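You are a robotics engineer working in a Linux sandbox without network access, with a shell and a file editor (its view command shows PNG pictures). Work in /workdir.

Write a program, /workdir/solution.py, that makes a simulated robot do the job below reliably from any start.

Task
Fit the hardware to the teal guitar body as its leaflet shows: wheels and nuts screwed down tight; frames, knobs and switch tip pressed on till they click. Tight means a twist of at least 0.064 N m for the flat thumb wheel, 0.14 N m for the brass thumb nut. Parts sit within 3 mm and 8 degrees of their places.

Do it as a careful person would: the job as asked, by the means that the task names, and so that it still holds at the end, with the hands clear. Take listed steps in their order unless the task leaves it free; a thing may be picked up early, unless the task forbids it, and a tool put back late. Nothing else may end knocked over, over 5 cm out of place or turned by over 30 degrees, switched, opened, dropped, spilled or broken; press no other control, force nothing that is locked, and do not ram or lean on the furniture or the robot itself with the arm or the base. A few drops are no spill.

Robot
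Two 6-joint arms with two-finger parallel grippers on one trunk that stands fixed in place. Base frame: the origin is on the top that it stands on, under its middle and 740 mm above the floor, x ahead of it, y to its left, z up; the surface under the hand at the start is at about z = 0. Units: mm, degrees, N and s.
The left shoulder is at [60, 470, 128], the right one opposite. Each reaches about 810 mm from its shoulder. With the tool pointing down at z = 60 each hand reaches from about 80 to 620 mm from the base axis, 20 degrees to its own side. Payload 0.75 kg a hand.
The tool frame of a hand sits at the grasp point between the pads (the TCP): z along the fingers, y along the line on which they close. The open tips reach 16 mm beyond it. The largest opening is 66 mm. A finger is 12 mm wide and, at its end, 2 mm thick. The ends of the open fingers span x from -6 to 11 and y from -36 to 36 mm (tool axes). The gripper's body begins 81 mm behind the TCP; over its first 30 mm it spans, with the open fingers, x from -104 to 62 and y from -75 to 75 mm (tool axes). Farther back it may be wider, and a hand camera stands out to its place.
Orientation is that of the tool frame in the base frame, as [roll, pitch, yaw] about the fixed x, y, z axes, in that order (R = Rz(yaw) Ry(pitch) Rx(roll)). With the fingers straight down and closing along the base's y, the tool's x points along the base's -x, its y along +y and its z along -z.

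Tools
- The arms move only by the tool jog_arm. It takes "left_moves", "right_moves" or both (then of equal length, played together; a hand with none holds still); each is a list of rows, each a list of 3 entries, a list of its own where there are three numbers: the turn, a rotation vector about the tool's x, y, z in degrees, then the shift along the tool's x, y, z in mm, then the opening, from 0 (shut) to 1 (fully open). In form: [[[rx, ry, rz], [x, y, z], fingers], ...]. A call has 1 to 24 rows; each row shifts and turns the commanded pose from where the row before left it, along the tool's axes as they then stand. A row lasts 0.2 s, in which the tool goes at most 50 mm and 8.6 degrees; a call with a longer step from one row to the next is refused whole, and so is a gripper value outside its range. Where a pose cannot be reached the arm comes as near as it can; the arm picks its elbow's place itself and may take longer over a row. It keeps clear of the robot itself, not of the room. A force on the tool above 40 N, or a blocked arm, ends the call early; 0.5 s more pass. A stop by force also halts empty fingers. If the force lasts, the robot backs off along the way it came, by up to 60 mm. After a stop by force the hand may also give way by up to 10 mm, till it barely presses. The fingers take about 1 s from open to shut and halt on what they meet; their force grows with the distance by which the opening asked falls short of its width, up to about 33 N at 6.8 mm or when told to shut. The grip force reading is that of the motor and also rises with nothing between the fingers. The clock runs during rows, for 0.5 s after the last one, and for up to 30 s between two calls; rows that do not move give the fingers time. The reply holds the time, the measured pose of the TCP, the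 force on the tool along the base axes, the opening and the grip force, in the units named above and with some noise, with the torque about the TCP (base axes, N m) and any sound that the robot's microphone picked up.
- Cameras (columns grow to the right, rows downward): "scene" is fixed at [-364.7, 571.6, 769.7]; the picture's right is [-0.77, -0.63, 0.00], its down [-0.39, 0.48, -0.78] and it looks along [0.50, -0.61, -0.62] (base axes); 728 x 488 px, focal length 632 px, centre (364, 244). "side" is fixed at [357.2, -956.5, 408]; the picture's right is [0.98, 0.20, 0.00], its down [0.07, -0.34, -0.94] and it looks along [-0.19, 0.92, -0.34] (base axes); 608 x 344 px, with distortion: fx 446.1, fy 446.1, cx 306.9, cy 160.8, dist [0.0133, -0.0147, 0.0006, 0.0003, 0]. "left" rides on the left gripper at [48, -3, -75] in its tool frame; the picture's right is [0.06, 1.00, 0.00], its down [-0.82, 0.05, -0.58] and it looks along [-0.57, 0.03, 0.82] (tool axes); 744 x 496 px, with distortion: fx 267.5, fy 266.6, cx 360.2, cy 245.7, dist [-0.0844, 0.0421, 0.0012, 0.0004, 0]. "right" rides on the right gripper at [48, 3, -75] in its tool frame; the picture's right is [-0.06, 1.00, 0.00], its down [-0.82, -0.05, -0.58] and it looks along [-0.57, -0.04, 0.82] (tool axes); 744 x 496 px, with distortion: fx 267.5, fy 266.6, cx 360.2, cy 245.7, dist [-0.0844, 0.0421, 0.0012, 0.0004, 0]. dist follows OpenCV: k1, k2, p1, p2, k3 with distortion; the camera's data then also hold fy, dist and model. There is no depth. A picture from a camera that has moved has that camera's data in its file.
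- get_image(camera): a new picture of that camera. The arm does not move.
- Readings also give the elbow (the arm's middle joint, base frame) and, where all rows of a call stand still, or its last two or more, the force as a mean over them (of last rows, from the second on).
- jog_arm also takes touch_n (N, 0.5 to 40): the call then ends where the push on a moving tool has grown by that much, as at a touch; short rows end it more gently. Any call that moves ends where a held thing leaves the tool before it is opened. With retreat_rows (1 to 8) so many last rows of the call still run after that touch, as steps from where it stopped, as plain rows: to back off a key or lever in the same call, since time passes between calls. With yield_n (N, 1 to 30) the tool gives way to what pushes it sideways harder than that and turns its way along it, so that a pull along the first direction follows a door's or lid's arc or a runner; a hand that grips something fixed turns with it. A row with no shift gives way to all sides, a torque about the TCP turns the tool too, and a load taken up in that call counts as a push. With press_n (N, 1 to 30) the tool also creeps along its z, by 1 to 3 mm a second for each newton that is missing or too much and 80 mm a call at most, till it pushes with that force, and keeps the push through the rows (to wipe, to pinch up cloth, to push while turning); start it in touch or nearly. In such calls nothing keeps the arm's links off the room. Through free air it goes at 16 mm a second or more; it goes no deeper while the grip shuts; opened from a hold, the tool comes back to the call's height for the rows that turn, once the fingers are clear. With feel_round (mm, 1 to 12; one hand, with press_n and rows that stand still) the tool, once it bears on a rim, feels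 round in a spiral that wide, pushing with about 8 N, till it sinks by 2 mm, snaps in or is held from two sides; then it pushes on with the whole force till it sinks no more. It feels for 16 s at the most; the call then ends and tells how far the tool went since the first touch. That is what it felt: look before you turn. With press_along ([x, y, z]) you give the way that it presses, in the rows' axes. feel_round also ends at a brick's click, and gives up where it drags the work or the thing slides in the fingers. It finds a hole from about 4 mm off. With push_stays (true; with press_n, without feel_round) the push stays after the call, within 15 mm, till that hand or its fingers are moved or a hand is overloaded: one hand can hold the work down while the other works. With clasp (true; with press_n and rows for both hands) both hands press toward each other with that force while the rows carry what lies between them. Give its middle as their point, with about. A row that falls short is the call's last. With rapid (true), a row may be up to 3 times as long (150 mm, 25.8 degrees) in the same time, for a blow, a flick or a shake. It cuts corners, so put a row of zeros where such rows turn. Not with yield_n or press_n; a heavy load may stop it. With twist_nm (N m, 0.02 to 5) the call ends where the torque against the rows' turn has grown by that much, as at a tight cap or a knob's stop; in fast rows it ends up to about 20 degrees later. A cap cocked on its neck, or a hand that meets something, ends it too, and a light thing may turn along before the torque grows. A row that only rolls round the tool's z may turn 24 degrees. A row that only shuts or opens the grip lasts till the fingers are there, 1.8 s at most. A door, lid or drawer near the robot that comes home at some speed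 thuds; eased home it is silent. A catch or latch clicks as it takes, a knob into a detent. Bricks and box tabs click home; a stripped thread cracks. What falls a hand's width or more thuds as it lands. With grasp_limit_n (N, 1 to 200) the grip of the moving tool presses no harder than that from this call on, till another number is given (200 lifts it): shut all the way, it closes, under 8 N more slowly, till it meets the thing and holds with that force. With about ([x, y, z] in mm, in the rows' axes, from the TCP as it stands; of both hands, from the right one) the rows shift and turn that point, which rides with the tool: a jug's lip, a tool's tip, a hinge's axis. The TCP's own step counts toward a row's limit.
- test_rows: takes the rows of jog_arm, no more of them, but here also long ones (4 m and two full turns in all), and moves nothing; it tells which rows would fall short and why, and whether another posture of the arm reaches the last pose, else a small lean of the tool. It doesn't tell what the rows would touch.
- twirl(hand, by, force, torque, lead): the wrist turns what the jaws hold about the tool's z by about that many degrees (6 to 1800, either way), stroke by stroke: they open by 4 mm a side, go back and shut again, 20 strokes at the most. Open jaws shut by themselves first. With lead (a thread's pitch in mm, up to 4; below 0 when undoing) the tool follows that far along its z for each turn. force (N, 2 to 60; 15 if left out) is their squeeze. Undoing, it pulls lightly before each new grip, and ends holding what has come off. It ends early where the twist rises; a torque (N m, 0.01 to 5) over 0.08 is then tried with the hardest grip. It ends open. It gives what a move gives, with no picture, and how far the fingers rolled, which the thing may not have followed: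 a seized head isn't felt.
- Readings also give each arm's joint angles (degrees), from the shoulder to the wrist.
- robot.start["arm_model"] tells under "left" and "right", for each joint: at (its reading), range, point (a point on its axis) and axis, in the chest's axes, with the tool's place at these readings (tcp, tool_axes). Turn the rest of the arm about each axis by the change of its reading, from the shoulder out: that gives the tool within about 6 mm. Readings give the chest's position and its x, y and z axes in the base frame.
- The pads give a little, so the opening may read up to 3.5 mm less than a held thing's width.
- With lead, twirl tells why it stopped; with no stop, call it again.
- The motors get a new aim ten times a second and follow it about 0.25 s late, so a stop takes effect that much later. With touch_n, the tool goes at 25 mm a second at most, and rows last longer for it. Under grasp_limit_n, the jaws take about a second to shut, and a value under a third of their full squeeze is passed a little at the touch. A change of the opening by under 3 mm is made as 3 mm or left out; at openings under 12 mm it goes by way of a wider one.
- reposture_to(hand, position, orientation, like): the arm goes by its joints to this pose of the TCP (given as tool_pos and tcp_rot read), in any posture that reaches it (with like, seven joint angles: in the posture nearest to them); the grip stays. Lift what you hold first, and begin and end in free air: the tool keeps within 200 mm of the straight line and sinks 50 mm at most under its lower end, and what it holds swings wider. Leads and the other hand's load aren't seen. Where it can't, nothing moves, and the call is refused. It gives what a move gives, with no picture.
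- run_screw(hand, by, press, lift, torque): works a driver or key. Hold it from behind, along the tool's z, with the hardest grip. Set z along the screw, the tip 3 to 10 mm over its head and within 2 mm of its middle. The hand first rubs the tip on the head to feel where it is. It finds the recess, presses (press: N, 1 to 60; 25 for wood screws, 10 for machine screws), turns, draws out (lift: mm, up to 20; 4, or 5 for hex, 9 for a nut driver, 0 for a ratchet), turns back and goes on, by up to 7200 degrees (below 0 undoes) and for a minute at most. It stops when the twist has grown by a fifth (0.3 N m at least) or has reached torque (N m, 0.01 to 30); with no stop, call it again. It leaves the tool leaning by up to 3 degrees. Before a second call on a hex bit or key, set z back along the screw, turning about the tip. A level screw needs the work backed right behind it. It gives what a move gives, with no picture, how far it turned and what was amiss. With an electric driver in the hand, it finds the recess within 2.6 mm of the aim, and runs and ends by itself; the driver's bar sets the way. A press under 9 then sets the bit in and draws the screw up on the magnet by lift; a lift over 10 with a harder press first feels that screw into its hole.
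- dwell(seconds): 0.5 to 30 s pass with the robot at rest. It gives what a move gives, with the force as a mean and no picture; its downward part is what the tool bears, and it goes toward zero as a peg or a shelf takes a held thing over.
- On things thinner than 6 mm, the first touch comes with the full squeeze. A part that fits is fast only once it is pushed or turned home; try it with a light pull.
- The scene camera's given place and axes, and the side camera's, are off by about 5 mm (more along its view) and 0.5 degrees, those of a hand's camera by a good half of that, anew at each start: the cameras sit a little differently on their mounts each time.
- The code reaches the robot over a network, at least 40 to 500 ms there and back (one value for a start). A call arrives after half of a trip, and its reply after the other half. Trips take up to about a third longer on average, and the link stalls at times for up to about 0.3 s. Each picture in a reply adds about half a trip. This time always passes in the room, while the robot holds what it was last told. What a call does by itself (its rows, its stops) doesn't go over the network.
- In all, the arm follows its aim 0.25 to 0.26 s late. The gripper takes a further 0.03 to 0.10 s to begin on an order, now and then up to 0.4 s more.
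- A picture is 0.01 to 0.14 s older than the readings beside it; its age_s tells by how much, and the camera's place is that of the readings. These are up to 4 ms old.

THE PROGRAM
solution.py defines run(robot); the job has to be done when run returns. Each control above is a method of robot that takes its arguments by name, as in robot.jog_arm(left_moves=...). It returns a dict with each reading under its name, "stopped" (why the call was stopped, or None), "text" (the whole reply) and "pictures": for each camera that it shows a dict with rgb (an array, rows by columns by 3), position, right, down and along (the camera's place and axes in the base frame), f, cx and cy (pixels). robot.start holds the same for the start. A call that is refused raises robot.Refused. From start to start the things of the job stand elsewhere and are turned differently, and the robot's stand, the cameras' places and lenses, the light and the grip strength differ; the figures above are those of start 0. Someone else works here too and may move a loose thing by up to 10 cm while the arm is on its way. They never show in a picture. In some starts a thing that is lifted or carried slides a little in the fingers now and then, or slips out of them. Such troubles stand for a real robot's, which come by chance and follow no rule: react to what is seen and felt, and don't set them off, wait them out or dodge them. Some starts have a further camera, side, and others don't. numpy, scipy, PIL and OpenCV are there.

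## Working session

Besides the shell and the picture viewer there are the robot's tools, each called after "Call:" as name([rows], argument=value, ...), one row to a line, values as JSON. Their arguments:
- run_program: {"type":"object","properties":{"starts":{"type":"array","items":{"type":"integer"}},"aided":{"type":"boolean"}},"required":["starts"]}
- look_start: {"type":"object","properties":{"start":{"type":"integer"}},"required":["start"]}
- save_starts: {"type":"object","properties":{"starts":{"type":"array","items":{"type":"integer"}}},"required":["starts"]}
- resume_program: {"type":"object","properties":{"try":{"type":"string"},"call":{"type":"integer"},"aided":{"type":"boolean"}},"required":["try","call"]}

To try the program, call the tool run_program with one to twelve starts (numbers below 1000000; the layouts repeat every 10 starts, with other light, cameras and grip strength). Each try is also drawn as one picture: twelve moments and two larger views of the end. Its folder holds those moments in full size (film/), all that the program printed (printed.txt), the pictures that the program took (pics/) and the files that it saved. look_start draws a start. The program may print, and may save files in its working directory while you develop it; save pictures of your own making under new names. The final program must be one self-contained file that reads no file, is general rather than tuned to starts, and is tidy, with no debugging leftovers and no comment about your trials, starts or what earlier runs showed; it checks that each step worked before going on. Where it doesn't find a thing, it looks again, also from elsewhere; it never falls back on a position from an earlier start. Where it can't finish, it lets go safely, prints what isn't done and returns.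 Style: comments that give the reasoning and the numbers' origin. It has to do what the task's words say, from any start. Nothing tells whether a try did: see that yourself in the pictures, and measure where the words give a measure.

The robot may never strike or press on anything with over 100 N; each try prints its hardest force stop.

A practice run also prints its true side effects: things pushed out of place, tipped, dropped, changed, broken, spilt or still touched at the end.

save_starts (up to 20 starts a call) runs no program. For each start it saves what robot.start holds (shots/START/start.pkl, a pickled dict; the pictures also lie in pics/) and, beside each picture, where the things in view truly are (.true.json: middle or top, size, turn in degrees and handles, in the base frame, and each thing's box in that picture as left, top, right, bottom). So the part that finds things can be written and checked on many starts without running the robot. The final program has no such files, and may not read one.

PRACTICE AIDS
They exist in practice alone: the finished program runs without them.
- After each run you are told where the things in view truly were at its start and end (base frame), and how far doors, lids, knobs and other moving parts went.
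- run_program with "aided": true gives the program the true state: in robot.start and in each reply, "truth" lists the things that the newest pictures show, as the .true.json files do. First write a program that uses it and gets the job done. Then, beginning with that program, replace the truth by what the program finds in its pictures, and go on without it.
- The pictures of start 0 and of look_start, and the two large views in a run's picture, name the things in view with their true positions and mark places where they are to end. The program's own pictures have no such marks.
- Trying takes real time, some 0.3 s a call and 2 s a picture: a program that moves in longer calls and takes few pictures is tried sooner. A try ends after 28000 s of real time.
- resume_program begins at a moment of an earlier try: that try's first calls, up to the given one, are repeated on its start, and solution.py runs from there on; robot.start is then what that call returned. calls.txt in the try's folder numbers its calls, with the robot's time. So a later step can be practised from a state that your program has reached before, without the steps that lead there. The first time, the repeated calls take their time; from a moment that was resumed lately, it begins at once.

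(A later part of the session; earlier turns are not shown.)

View /workdir/tmp/a.png

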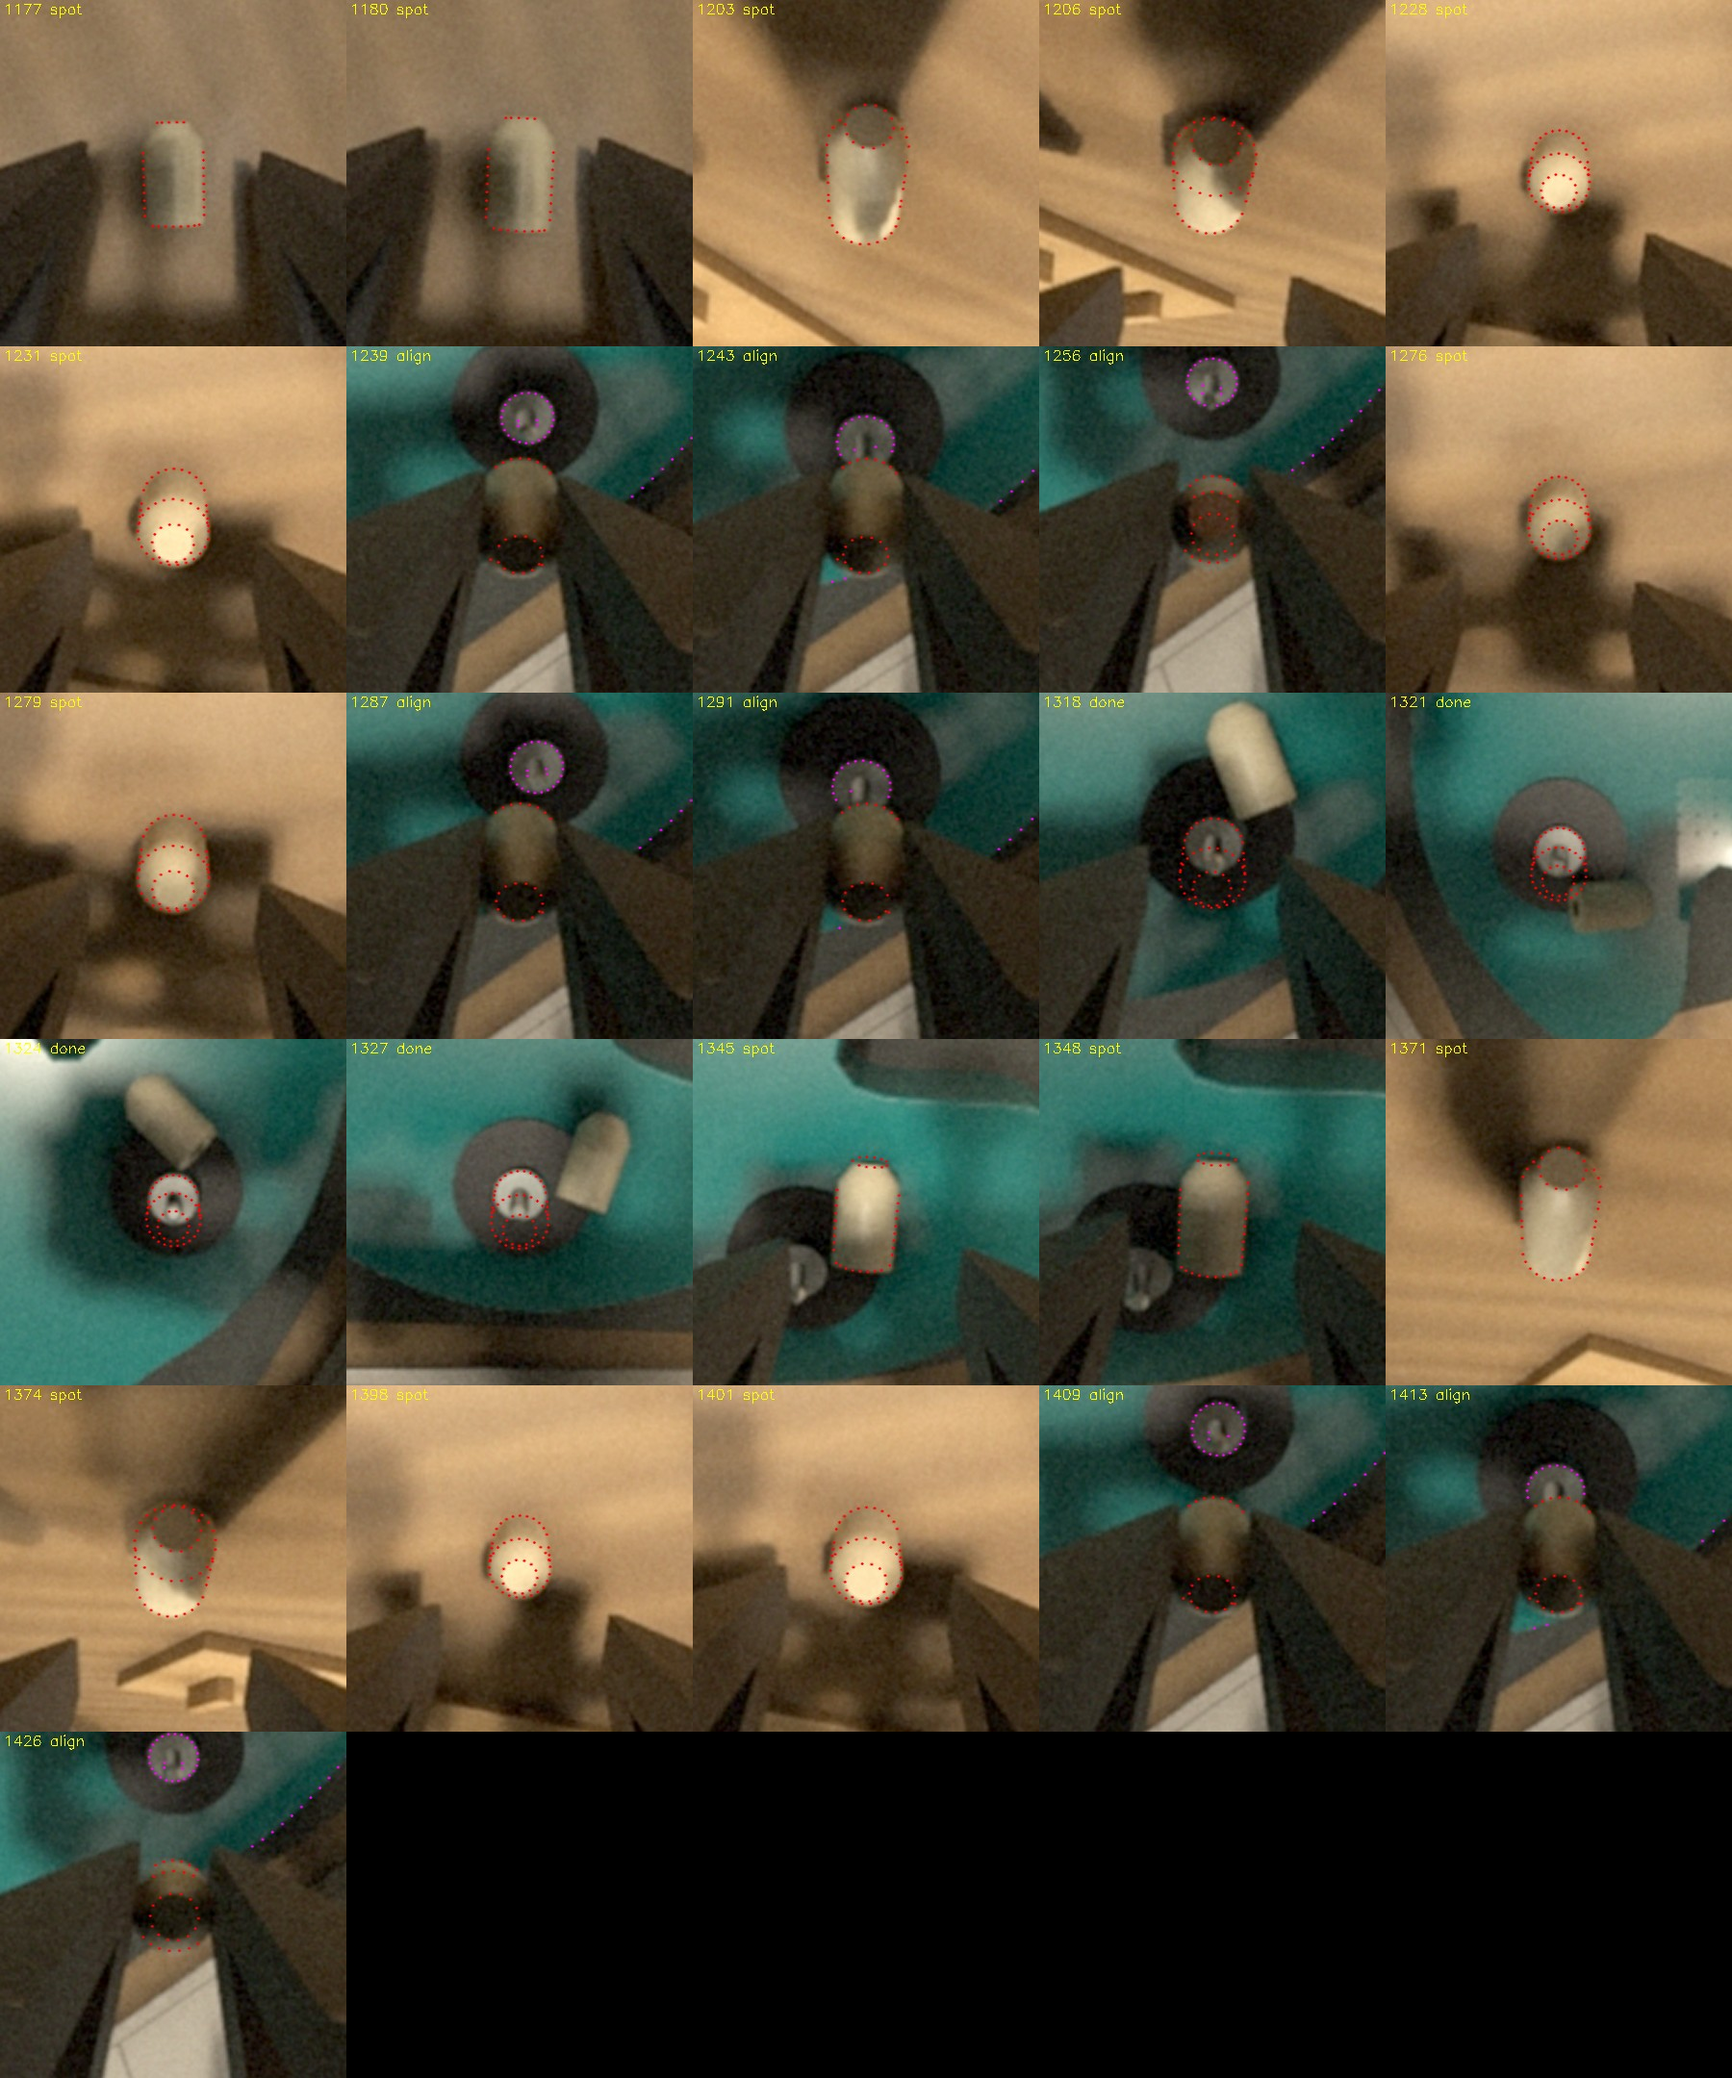

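```bash
cd /workdir && ls && cat mk.sh && wc -l src/*
```

```text
__pycache__
dev
mk.sh
old
pics
runs
shots
solution.py
src
start0
tmp
#!/bin/bash
# usage: mk.sh [dev script]  -> builds solution.py (without a script: the final file, with the #D lines stripped)
cd /workdir
if [ -z "$1" ]; then cat src/[0-9]*.py | grep -v '#D$' > solution.py; else cat src/[0-9]*.py dev/harness.py "$@" > solution.py; fi
python3 -m py_compile solution.py && wc -l solution.py
    75 src/1_base.py
   157 src/2_shapes.py
   155 src/3_models.py
   285 src/4_vision.py
   360 src/5_arm.py
   338 src/6_plan.py
   422 src/7_find.py
   590 src/8_job.py
  2382 total
```

```bash
cd /workdir && cat src/8_job*
```

```text
# ---------------------------------------------------------------- the job

# Body points, camera yaws and distances for the survey; each arm looks at its own half.
SURVEY_VIEWS = {
    "right": [((0, -40), 45, 260), ((0, -70), 100, 200), ((-70, -60), 0, 190), ((30, -60), 60, 165),
              ((-80, -90), 130, 165)],
    "left": [((0, 110), -45, 260), ((0, 90), -100, 200), ((-60, 110), 0, 190), ((50, 120), -60, 165),
             ((-60, 100), -130, 165)]}
ASTRAY = 5.0          # a hand that is this far to the side of its aim has slid off the post
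STROKE = 160 * DEG    # the last joint turns this far each way, 20 degrees short of its stops
# The twist reading holds 0.09 to 0.14 N m of friction; beyond that, these leave more than is asked.
TIGHT = {THUMB_WHEEL: 0.25, THUMB_NUT: 0.31}


def level(T):
    return standing(*T[:2, 3], BODY_HEIGHT, heading(T))


def over_seat(step, height):
    """The pose, in the body's axes, of a step's part with its underside at this height."""
    return standing(*step.at, height, step.yaw)


class Job:
    def __init__(self, robot):
        self.robot, self.bench = robot, None
        self.sounds = []
        self.arms = [Arm(robot, side, self.sounds) for side in ("right", "left")]
        self.arm = self.arms[0]   # the one at work
        self.body = None          # the body's pose in its last picture
        # The kind of part that it holds, that part's pose in the tool's axes and its width between the jaws.
        self.held = self.grip = self.span = None
        self.taken_at = None      # where that part was when the jaws shut on it
        self.offers = 0           # how often the part has been brought to its place in this grip
        self.placed = False       # whether the present step's part is on its post or in its cavity
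        self.thread = None        # the angle that a part which has caught its thread has yet to turn
        self.lost = None          # the point at which a part went missing, till it is looked for

    # -------- getting about and looking

    def go(self, arm, T):
        """Travel with one arm, after the other has made way."""
        terrain = self.bench.terrain()
        if arm is not self.arm:
            travel(self.arm, terrain, parking(self.arm))
        self.arm = arm
        load = apply(self.grip, corner_points(self.held.shape)) if self.held else np.zeros((0, 3))
        travel(arm, terrain, T, load)

    def view(self, arm, point, distance, yaw=0.0, pitch=0.0):
        """A list with a picture of the point, which is empty if the arm cannot get to see it."""
        if not self.held:
            arm.opening = FULL_OPENING
        try:
            if arm is not self.arm:
                self.go(self.arm, parking(self.arm))
            self.go(arm, viewpoint(arm, self.bench.terrain(), np.array(point, float), distance, yaw, pitch))
        except NoWay:
            return []
        return [arm.look()]

    def survey(self):
        """Find the cameras' mounts, the body, the joints' offsets and the leaflet."""
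        for arm in self.arms:
            self.arm, arm.offsets = arm, np.zeros(6)
            first = find_mount(arm.snap(), arm.told_mount, arm.width)
            arm.follow([parking(arm)])
            second = find_mount(arm.snap(), arm.told_mount, arm.width)
            arm.mount, support = max(first, second, key=lambda found: found[1])
            note(arm.side, 'mount', round(first[1], 2), round(second[1], 2), fv(inv(first[0]) @ second[0]))   #D
            if support < 0.4:
                raise Trouble(f"the {arm.side} hand's camera does not show its fingers")
        scene = Picture(self.robot.get_image(camera="scene")["pictures"]["scene"])
        survey = Survey(self.arms, search_body(scene))
        self.bench = Bench(self.arms, survey.body)
        card_views = []
        for arm in self.arms:
            sights = 0
            for at, yaw, distance in SURVEY_VIEWS[arm.side] * 2:
                for picture in self.view(arm, apply(survey.body, (*at, 0)), distance, yaw * DEG):
                    found = spot_body_roughly(picture, survey.body if sights else search_body(picture))
                    if found.support > 0.7:
                        survey.add(arm, picture, found)
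                        self.bench.body, sights = level(survey.body), sights + 1
                    else: note('survey', arm.side, fv(inv(survey.body) @ found.pose), round(found.support, 2))   #D
                if sights == len(SURVEY_VIEWS[arm.side]):
                    break
            if sights < 2:
                raise Trouble(f"the {arm.side} hand's camera does not find the guitar")
            side, behind = np.sign(arm.shoulder[1]), survey.body[0, 3] + 240
            card_views += self.view(arm, (behind, 90 * side, 90), 330, -20 * DEG * side, -35 * DEG)
        for picture in card_views:
            picture.arm.locate(picture)
        self.bench.find_card(card_views)
        note('body', fmt(self.bench.body), 'card', fmt(self.bench.card), [arm.offsets / DEG for arm in self.arms])   #D

    def find_body(self):
        """Look for the body anew, from high over where it was."""
        for yaw in np.array([45, 100, 0]) * DEG * -np.sign(self.arm.shoulder[1]):
            for picture in self.view(self.arm, self.bench.body[:3, 3], 280, yaw):
                start = search_body(picture)
                found = spot_body_roughly(picture, start, self.bench.fitted(start))
                note('find body', fmt(found.pose), round(found.support, 2))   #D
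                if found.support > 0.6:
                    self.bench.body = level(found.pose)
                    return

    def scan(self, yaw=0.0, distance=240):
        """Pictures of the bench on both sides of the guitar, and between it and the trunk."""
        pictures = []
        for arm in sorted(self.arms, key=lambda arm: arm is not self.arm):
            side = np.sign(arm.shoulder[1])
            row = [(x, 305 * side - 25) for x in range(610, 0, -65)]
            for at in row + [(70, 170 * side), (140, 130 * side), (110, 50 * side)]:
                pictures += self.view(arm, (*at, 0), distance, -yaw * side, 15 * DEG)
        return pictures

    def look_around(self, point, radius=50):
        """Pictures from all round a point, with the nearer arm."""
        arm = min(self.arms, key=lambda arm: norm(arm.shoulder - point))
        ring = np.array([(1, 0), (0, 1), (-1, 0), (0, -1), (0, 0)]) * radius + point[:2]
        return [picture for i, at in enumerate(ring)
                for picture in self.view(arm, (*at, 0), 215, (i % 3 - 1) * 30 * DEG, 10 * DEG)]

    def seek(self, kind):
        """Find the missing parts of a kind: first where one was lost, then all over."""
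        bench, point = self.bench, self.lost
        searches = [lambda: self.look_around(bench.body[:3, 3], 90) + self.scan(),
                    lambda: self.scan(50 * DEG, 200)]
        if point is not None:
            searches[:0] = [lambda: self.look_around(point), lambda: self.look_around(point, 120)]
            if point[2] > BODY_HEIGHT:
                bench.fallen.add(kind)
        for search_there in searches:
            pictures = search_there()
            for picture in pictures: keep(picture, 'seek', side=picture.arm.side)   #D
            bench.find_parts(pictures, last_resort=search_there is searches[-1])
            self.lost = None
            note('seek', kind.name, [fmt(part.pose) for part in bench.spare(kind)], truth_of(kind))   #D
            if not bench.missing(kind):
                break
        if not bench.spare(kind):
            raise Stuck("it is nowhere to be seen")

    # -------- taking up and putting down

    def forget(self, part):
        """Have a part looked for anew, where it last was."""
        self.bench.loose.remove(part)
        self.lost = middle(part.kind, part.pose)

    def plan(self, step):
        """The spare part that is easiest to bring to a step's place, and its next transfer."""
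        options = [(plan(self.arms, self.bench, part, step), part) for part in self.bench.spare(step.kind)]
        way, part = min(options, key=lambda option: option[0].cost)
        if not np.isfinite(way.cost):
            way = plan_shove(self.arms, self.bench, part)
        if way is None:
            self.bench.doubted.append(part)
            self.forget(part)
            raise Stuck("it lies where no hand can take it")
        note('plan', part.kind.name, way.arm.side, round(way.cost, 1), fmt(part.pose), 'tool', fmt(way.pick @ DOWN), way.purpose, way.purpose != 'fit' and fmt(way.goal) or '')   #D
        return part, way

    def fetch(self, step):
        """Get a part into a hand that can fit it, with new grips on the way if need be."""
        for _ in range(10):
            if self.lost is not None or not self.bench.spare(step.kind):
                self.seek(step.kind)
            part, way = self.plan(step)
            if not self.grasp(part, way):
                continue
            if way.purpose == "shove":
                self.shove(way)
                continue
            self.arm.move(shift(z=30) @ self.arm.tool, 8)
            self.check_grip()
            if way.purpose == "fit":
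                return
            self.put_down([way.goal])
        raise Trouble("it could not be got into a hand")

    def grasp(self, part, way):
        """Shut the fingers on a part; False if a close look calls for a new plan."""
        arm, kind, bench = way.arm, part.kind, self.bench
        part.pose, hold = way.start, inv(way.start) @ way.pick
        arm.opening = way.opening
        self.go(arm, shift(z=PICK_RISE) @ way.pick)
        floors = bench.floors(part)
        # The scan's pictures place a part to 10 mm, this hand's first one to 1 mm.
        for reach in (14, 3):
            picture = arm.look()
            found = spot(picture, kind, part.pose, reach, floors)
            note('spot', fv(inv(part.pose) @ found.pose), 'z %.1f' % underside(kind, found.pose), round(found.support / kind.clarity, 2), found.count, truth_of(kind, found.pose))   #D
            crop(picture, [(kind.shape, found.pose)], middle(kind, found.pose), 'spot', P=found.pose)   #D
            # A long part that has been moved lengthwise still half matches, and so does one in deep
            # shadow; the latter is found at the same spot again.  A circle matches a third at most.
            circle = kind.spins == ROUND and lean(found.pose) < 8 * DEG
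            if found.support < (0.52 if circle or bench.doubts(kind, part.pose) else 0.75) * kind.clarity:
                bench.doubted.append(part)
                self.forget(part)
                return False
            turned, part.pose = norm(to_vector(inv(part.pose) @ found.pose)[3:]), found.pose
            if turned > 12 * DEG or not (arm.reaches(part.pose @ hold) and arm.allows(part.pose @ hold)):
                return False
            if reach > 3:
                arm.move(shift(z=22) @ part.pose @ hold)
        # From here on the fingers may move it, so after any trouble it has to be looked for.
        self.forget(part)
        bench.missed.append(part.pose @ hold)
        arm.ease(part.pose @ hold)
        note('at grip', arm.miss(part.pose @ hold))   #D
        self.shut(kind, part.pose, way.span, way.opening if way.purpose == "shove" else way.span + 3)
        note('shut', arm.width, arm.miss(part.pose @ hold))   #D
        bench.missed.pop()
        self.lost, self.offers = None, 0
        return True

    def shut(self, kind, T, span, widest):
        self.arm.set_fingers(0)
        self.held, self.grip, self.span = kind, squared(kind, inv(self.arm.tool) @ T), span
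        self.taken_at = self.arm.tool @ self.grip
        self.check_grip()
        if self.arm.width > widest:
            self.let_go()
            raise Trouble("the fingers have caught something else")

    def holding(self):
        """The pads give by up to 3.5 mm; jaws that are closer than that hold nothing."""
        return self.arm.width > max(self.span - 5, self.span / 2)

    def check_grip(self):
        if not self.holding():
            raise Trouble("it is not between the fingers")

    def shove(self, way):
        """Draw a pinched part across the bench, just clear of it, and let it go there."""
        arm, start = self.arm, self.arm.tool
        end = shift(*way.goal[:3, 3] - way.start[:3, 3]) @ start
        up, over = shift(z=4) @ start, shift(z=4) @ end
        try:
            arm.follow([up] + arm.line(over, 8, up) + [end], touching=True)
            note('shoved', arm.miss(end), arm.force, arm.width)   #D
        finally:   # a pinch is no grip to go on with
            self.lost = apply(arm.tool, PAD)
            self.let_go()

    def see_held(self, pictures):
        """Add a picture to those of the held part, and fit its pose between the fingers in all."""
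        self.check_grip()
        pictures.append(self.arm.look())
        found = spot_in_hand(pictures, self.held, self.grip)
        note('in hand', fv(shift(*-PAD) @ found.pose @ inv(self.grip) @ shift(*PAD)), round(found.support, 2), found.count, 'w', self.arm.width)   #D
        if norm(middle(self.held, found.pose) - middle(self.held, self.grip)) > 2:   # it has slid
            self.grip = found.pose
        return found

    def suiting(self, goals, rise):
        """Of these poses for the held part and all their spins, the one that suits its grip best."""
        kind, terrain = self.held, self.bench.terrain()
        goals = np.concatenate([spun(kind, goal) for goal in goals])
        cost, _ = effort(self.arm, terrain, kind, goals @ inv(self.grip), kind.width + SHUT_GAP, rise)
        return goals[cost.argmin()] if np.isfinite(cost.min()) else None

    def put_down(self, spots=()):
        """Put the held part on the bench, at one of these spots if the grip allows."""
        arm, kind = self.arm, self.held
        self.grip = self.see_held([]).pose
        goal = self.suiting(spots, PICK_RISE) if spots else None
        if goal is None:
            free = free_spots(self.bench.terrain(), kind)
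            goal = self.suiting(free, PICK_RISE)
        if goal is None:
            # It has turned too far in the fingers to be laid flat, so it is set on its lowest corner.
            hanging = pose((DOWN @ self.grip)[:3, :3])
            hanging = shift(z=-underside(kind, hanging)) @ hanging
            goal = self.suiting([shift(*T[:2, 3]) @ hanging for T in free], PICK_RISE)
        if goal is None:
            raise Trouble("there is no place to put it down")
        self.go(arm, shift(z=30) @ goal @ inv(self.grip))
        self.grip = self.see_held([]).pose
        for height in (20, 13, 6):
            arm.move(shift(z=height) @ goal @ inv(self.grip))
        arm.lower(goal @ inv(self.grip), 12)
        note('put down', fmt(goal), 'sunk %.1f' % -arm.miss(goal @ inv(self.grip))[2])   #D
        self.bench.loose.append(Part(kind, shift(*arm.miss(goal @ inv(self.grip))[:2]) @ goal))
< truncated lines 289-292 >
....arm
        arm.relax()
        arm.set_fingers(max(arm.width + 1.5, self.span) + RELEASE_GAP)
        self.held = None
        arm.move(shift(z=35) @ arm.tool, 8)

    # -------- fitting

    def see_place(self, picture, step, seat, hiding, reach=0):
        """Where a picture shows the pose seat, which is in the body's axes."""
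        body = self.body
        found = spot_body(picture, body, self.bench.fitted(np.eye(4)), hiding, reach)
        note('  body', fv(inv(body @ seat) @ found.pose @ seat), round(found.support, 2), found.count)   #D
        if found.support < 0.5:
            crop(picture, [(BODY, found.pose)], found.pose[:3, 3], 'nobody') if 0 else keep(picture, 'nobody', B=body)   #D
            self.find_body()
            raise Trouble("the guitar is not where it was")
        self.body, self.bench.body = found.pose, level(found.pose)
        if step.kind is not CREAM_FRAME or self.placed:
            return self.body @ seat
        # A frame has to go over its pickup, which has a millimetre of play in its cavity.
        pickup = self.body @ seat @ shift(z=-CAVITY_DEPTH)
        found = fit([picture], PICKUP, pickup, (0.7, 0.7, 0.1, 0.003, 0.003, 0.02), hiding, (3, 2, 1.5))
        note('  pickup', fv(inv(pickup) @ found.pose), round(found.support, 2))   #D
        return found.pose @ shift(z=CAVITY_DEPTH)

    def align(self, step):
        """Bring the held part over its place; returns its pose when seated.

        Part and place are measured in one picture, so the arm's own errors drop out.
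        """
        arm, above = self.arm, step.entry - step.seat
        self.offers += 1
        goal = self.suiting([self.bench.seat(step)], above + HOVERS[0])
        if goal is None or self.offers > 3:
            self.put_down()
            raise Trouble("the grip does not suit the place")
        self.body, seat = self.bench.body, inv(self.bench.body) @ goal
        self.go(arm, shift(z=above + HOVERS[0]) @ goal @ inv(self.grip))
        pictures = []
        for height in HOVERS:
            found = self.see_held(pictures)
            picture, hiding = pictures[-1], [(step.kind.shape, pictures[-1].tool @ found.pose)]
            goal = self.see_place(picture, step, seat, hiding, 12 if height == HOVERS[0] else 0)
            if height in (HOVERS[0], HOVERS[-1]): crop(picture, hiding + [(BODY, self.body)] + self.bench.fitted(self.body), middle(step.kind, hiding[0][1]), 'align', P=hiding[0][1], B=self.body, G=self.grip)   #D
            # A part on a thread has to turn about the hand's own axis.
            askew = step.finish == "screw" and lean(DOWN @ found.pose) > 5 * DEG
            if found.support < 0.6 * step.kind.clarity or askew or not arm.reaches(goal @ inv(found.pose)):
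                self.put_down()
                raise Trouble("it has turned in the fingers")
            if height > HOVERS[-1]:
                arm.move(shift(z=above + HOVERS[len(pictures)]) @ goal @ inv(found.pose))
        self.grip = found.pose
        return goal

    def insert(self, step, goal):
        """Lower the held part onto its post or into its cavity, till it rests."""
        arm, depth = self.arm, step.entry - step.rest
        entry = shift(z=step.entry - step.seat) @ goal @ inv(self.grip)
        deepest = depth + (3 if step.finish == "press" else 5)
        self.sounds.clear()
        arm.ease(shift(z=3) @ entry, heights=(0,), tolerance=(0.9, 0.9, 2.5))
        note('hover', arm.miss(entry))   #D
        sunk = arm.lower(entry, deepest)
        # A part's height between the fingers is known to 3 mm, which is all that a nut sinks.
        needed = depth - 3.5
        if step.kind is PICKGUARD:
            needed = depth - 2      # on one pin alone it gets half way
        elif step.finish == "press" or step.kind is SWITCH_RING:
            needed = 0.4 * depth    # well on its way; the fingertips may meet the body before the ring does
        if sunk < min(needed, 3.5) or (sunk < 1.5 and self.offers > 1):
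            needed += min(sunk, 0)
            arm.feel()
            note('felt', arm.miss(entry), arm.force)   #D
            if norm(arm.miss(entry)[:2]) < ASTRAY:
                sunk = arm.lower(shift(*arm.miss(entry)[:2]) @ entry, deepest)
        note('lowered', arm.miss(entry), 'of %.1f' % depth, truth_of(step.kind, goal))   #D
        self.check_grip()
        beside = norm(arm.miss(entry)[:2]) > ASTRAY or (sunk > deepest and step.finish != "press")
        if sunk < needed or beside:
            raise Trouble("it did not go onto its place")
        self.placed = True

    def regrip(self, step):
        """Take hold of a part on its post from straight above; on a thread, turned back for a stroke."""
        arm, kind = self.arm, step.kind
        height = step.rest if self.thread is None else step.seat + max(self.thread, 0) / (2 * np.pi)
        seat = over_seat(step, height)
        hold = shift(z=kind.grip) @ DOWN @ shift(*-PAD)
        # Any wider, the fingers would sweep the frame beside a wheel.
        opening = kind.width + (8 if kind is THUMB_WHEEL else 13)
        if self.held:
            arm.relax()
            arm.set_fingers(opening)
            self.held = None
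            arm.roll(-STROKE - arm.q[5], self.grip[0, 3])
        else:
            self.body, hold = self.bench.body, turn(2, ACROSS) @ hold
            tools, roll = spun(kind, self.body @ seat) @ hold, -STROKE * (step.finish == "screw")
            costs = {arm: strain(arm, tools, 25) + np.abs(arm.angles(tools)[:, 5] - roll)
                     for arm in self.arms}
            arm = min(costs, key=lambda arm: costs[arm].min())
            arm.opening = opening
            self.go(arm, shift(z=25) @ tools[costs[arm].argmin()])
        place = self.see_place(arm.look(), step, seat, [(kind.shape, self.body @ seat)], 6)
        spin = heading(inv(place) @ arm.tool @ inv(hold))
        place = place @ turn(2, spin if kind.spins == ROUND else spin - wrap(spin, np.pi))
        # From the pads' edge, 3 mm off their middle, the fingers walk off the part under load.
        off = apply(inv(place @ hold) @ arm.tool, PAD) - PAD
        note('regrip', off, truth_of(kind, place))   #D
        if np.any(np.abs(off) > (2, 2.5, 2)):
            arm.follow([shift(z=z) @ place @ hold for z in (12, 24, 24, 20) if z > -off[2] - 5])
            arm.ease(place @ hold)
            note('  again', apply(inv(place @ hold) @ arm.tool, PAD) - PAD)   #D
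        self.shut(kind, place, kind.width, kind.width + 3)

    def clicked(self):
        """A catch snaps as it takes and pops as it lets go."""
        sounds = re.findall("snap|click|pop", " ".join(self.sounds))
        return bool(sounds) and sounds[-1] != "pop"

    def press(self, step):
        """Push harder and harder till the part clicks; if it does not, once more in a new grip."""
        for last_try in (False, True):
            if not self.held:
                self.regrip(step)
            arm, start = self.arm, self.arm.tool
            # From about 28 N on, a part only slides in the fingers.
            for force in range(12, 29, 4):
                if self.clicked() or arm.force[2] > 28:
                    break
                arm.push(shift(z=arm.miss(start)[2]) @ start, force)
                note('push', force, arm.miss(start), arm.force, arm.width, self.sounds)   #D
            if last_try and not self.clicked():
                self.placed = False
                break
            self.let_go()
            if self.clicked():
                return
        raise Trouble("it did not click")

    def stroke(self, step, angle, **options):
        """Turn the part by up to this angle, with a new grip if need be; False if the twist stops it."""
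        # Fingers that slip walk off the part; those that hold stay within 4 mm.
        if (not self.held or STROKE - self.arm.q[5] < min(angle, 70 * DEG)
                or norm((self.arm.tool @ self.grip - self.taken_at)[:2, 3]) > 4.5):
            self.regrip(step)
        arm, before = self.arm, self.arm.q[5]
        free = arm.roll(min(angle, STROKE - before), self.grip[0, 3], **options)
        self.thread -= arm.q[5] - before
        self.check_grip()
        return free

    def catch_thread(self, step):
        """Give the part its first turn before letting go of it, and try it with a light pull."""
        if not self.held:
            self.regrip(step)
        arm, before = self.arm, self.arm.q[5]
        arm.roll(STROKE - before, self.grip[0, 3], twist_nm=0.1)
        if arm.tug():
            self.placed = False
            raise Trouble("it has not caught its thread")
        self.thread = (step.rest - step.seat) * 2 * np.pi - (arm.q[5] - before)

    def screw(self, step):
        """Turn a part down its thread, which has a pitch of 1 mm, and tighten it."""
        if self.thread is None:
            self.catch_thread(step)
        # Fast strokes overshoot, so they end 30 degrees before the seat; the twist stop is a guard.
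        for _ in range(12):
            if self.thread < 35 * DEG:
                break
            free = self.stroke(step, self.thread - 30 * DEG, twist_nm=0.1)
            note('stroke left %.0f tw %.2f w %.1f' % (self.thread / DEG, self.arm.twist, self.arm.width), self.arm.force, truth_of(step.kind, self.arm.tool))   #D
            if not free and self.thread < np.pi:
                break
        twists, doubted = [0, 0], False
        for _ in range(150):
            self.stroke(step, 3 * DEG)
            twists.append(self.arm.twist)
            # A single reading is noisy by 0.05 N m.
            if max(twists[-1] - 0.05, np.mean(twists[-3:])) > TIGHT[step.kind]:
                note('tight %.0f' % (self.thread / DEG), np.array(twists[-12:]), self.arm.width, 'x %.1f' % self.grip[0, 3], truth_of(step.kind, self.arm.tool))   #D
                self.let_go()
                # Long before the seat, the twist may come from a finger that has caught on something.
                if self.thread < 200 * DEG or doubted:
                    return
                twists, doubted = [0, 0], True
        note('not tight', np.array(twists))   #D
        self.placed = not self.arm.tug()
        raise Trouble("it does not get tight")

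    def examine(self, step):
        """Whether a step's part lies at its place, as seen from up to four sides.

        If not, it is put among the loose parts where it is seen, or else counted as lost.
        """
        kind, seat, seen = step.kind, over_seat(step, step.seat), []
        for yaw in (None, 70, -70, 0):
            self.body = self.bench.body
            point = middle(kind, self.body @ seat)
            for picture in [self.arm.look()] if yaw is None else self.view(self.arm, point, 150, yaw * DEG):
                place = self.see_place(picture, step, seat, [(kind.shape, self.body @ seat)], 6)
                found = spot_seated(picture, step, place, self.bench.fitted(self.body))
                off = inv(place) @ found.pose
                note('inspect', fv(off), round(found.support / kind.clarity, 2), found.count, truth_of(kind, place))   #D
                crop(picture, [(kind.shape, found.pose)], middle(kind, found.pose), 'done', P=found.pose, B=self.body)   #D
                if found.support > 0.7 * kind.clarity:
                    # A single picture gives the height to 2.5 mm and the tilt to 3 degrees.
                    rims = corner_points(kind.shape)
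                    rises = apply(off, rims)[:, 2] - rims[:, 2] - (step.rest - step.seat)
                    if (norm(off[:2, 3]) < 3 and off[2, 3] > -4 and rises.mean() < 2.5 and rises.max() < 5
                            and lean(off) < 6 * DEG):
                        self.lost = None
                        return True
                    seen.append(found)
        if seen:
            self.bench.loose.append(Part(kind, max(seen, key=lambda found: found.support).pose))
        self.lost = None if seen else point
        return False

    def mount(self, step):
        """Carry out a step, or go on with it from where trouble cut it short."""
        note('=====', STEPS.index(step), step.kind.name, self.held and 'held' or '', self.placed and 'placed' or '')   #D
        if not self.placed and self.lost is not None:
            # A part that left the hand right over its place may have fallen into it.
            self.placed = norm(self.lost[:2] - self.bench.seat(step)[:2, 3]) < 25 and self.examine(step)
        if not self.placed:
            self.thread = None
            if not self.held:
                self.fetch(step)
            self.insert(step, self.align(step))
        if step.finish == "press":
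            self.press(step)
        elif step.finish == "screw":
            self.screw(step)
        else:
            if self.held:
                self.let_go()
            self.placed = self.examine(step)
            if not self.placed:
                raise Trouble("it does not sit in its place")
        self.bench.done.append(step)
        self.placed, self.thread, self.lost = False, None, None

    def back_off(self):
        """After trouble, get the hand clear: with its part, if it has one that is not yet in place."""
        arm = self.arm
        arm.relax()
        if self.held and not self.holding():
            self.placed, self.lost = False, apply(arm.tool, PAD)
        if self.held and (self.placed or not self.holding()):
            self.let_go()
        elif arm.reaches(shift(z=30) @ arm.tool):
            arm.move(shift(z=30) @ arm.tool, 8)

    def persist(self, action, attempts):
        """Do something, again and again if it meets with trouble."""
        used = 0
        while True:
            try:
                if used:
                    self.back_off()
                return action()
            except Trouble as trouble:
                note('TROUBLE', trouble)   #D
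                used += trouble.weight
                if used >= attempts:
                    raise

    def withdraw(self):
        """End with empty hands, clear of the work."""
        if self.held:
            self.back_off()
        if self.held:
            self.put_down()
        if self.bench:
            self.go(self.arm, parking(self.arm))

    def run(self):
        steps = list(STEPS)
        try:
            self.persist(self.survey, 3)
            self.persist(lambda: self.bench.find_parts(self.scan()), 3)
            note('missing', [kind.name for kind in KINDS if self.bench.missing(kind)])   #D
            while steps:
                self.persist(lambda: self.mount(steps[0]), 14)
                steps.pop(0)
        except Trouble as trouble:
            print(f"Stopped at the {steps[0].kind.name}: {trouble}.")
            print("Not fitted:", ", ".join(step.kind.name for step in steps))
        try:
            self.persist(self.withdraw, 3)
        except Trouble as trouble:
            print(f"The hand is not clear: {trouble}.")


def run(robot):
    Job(robot).run()
```

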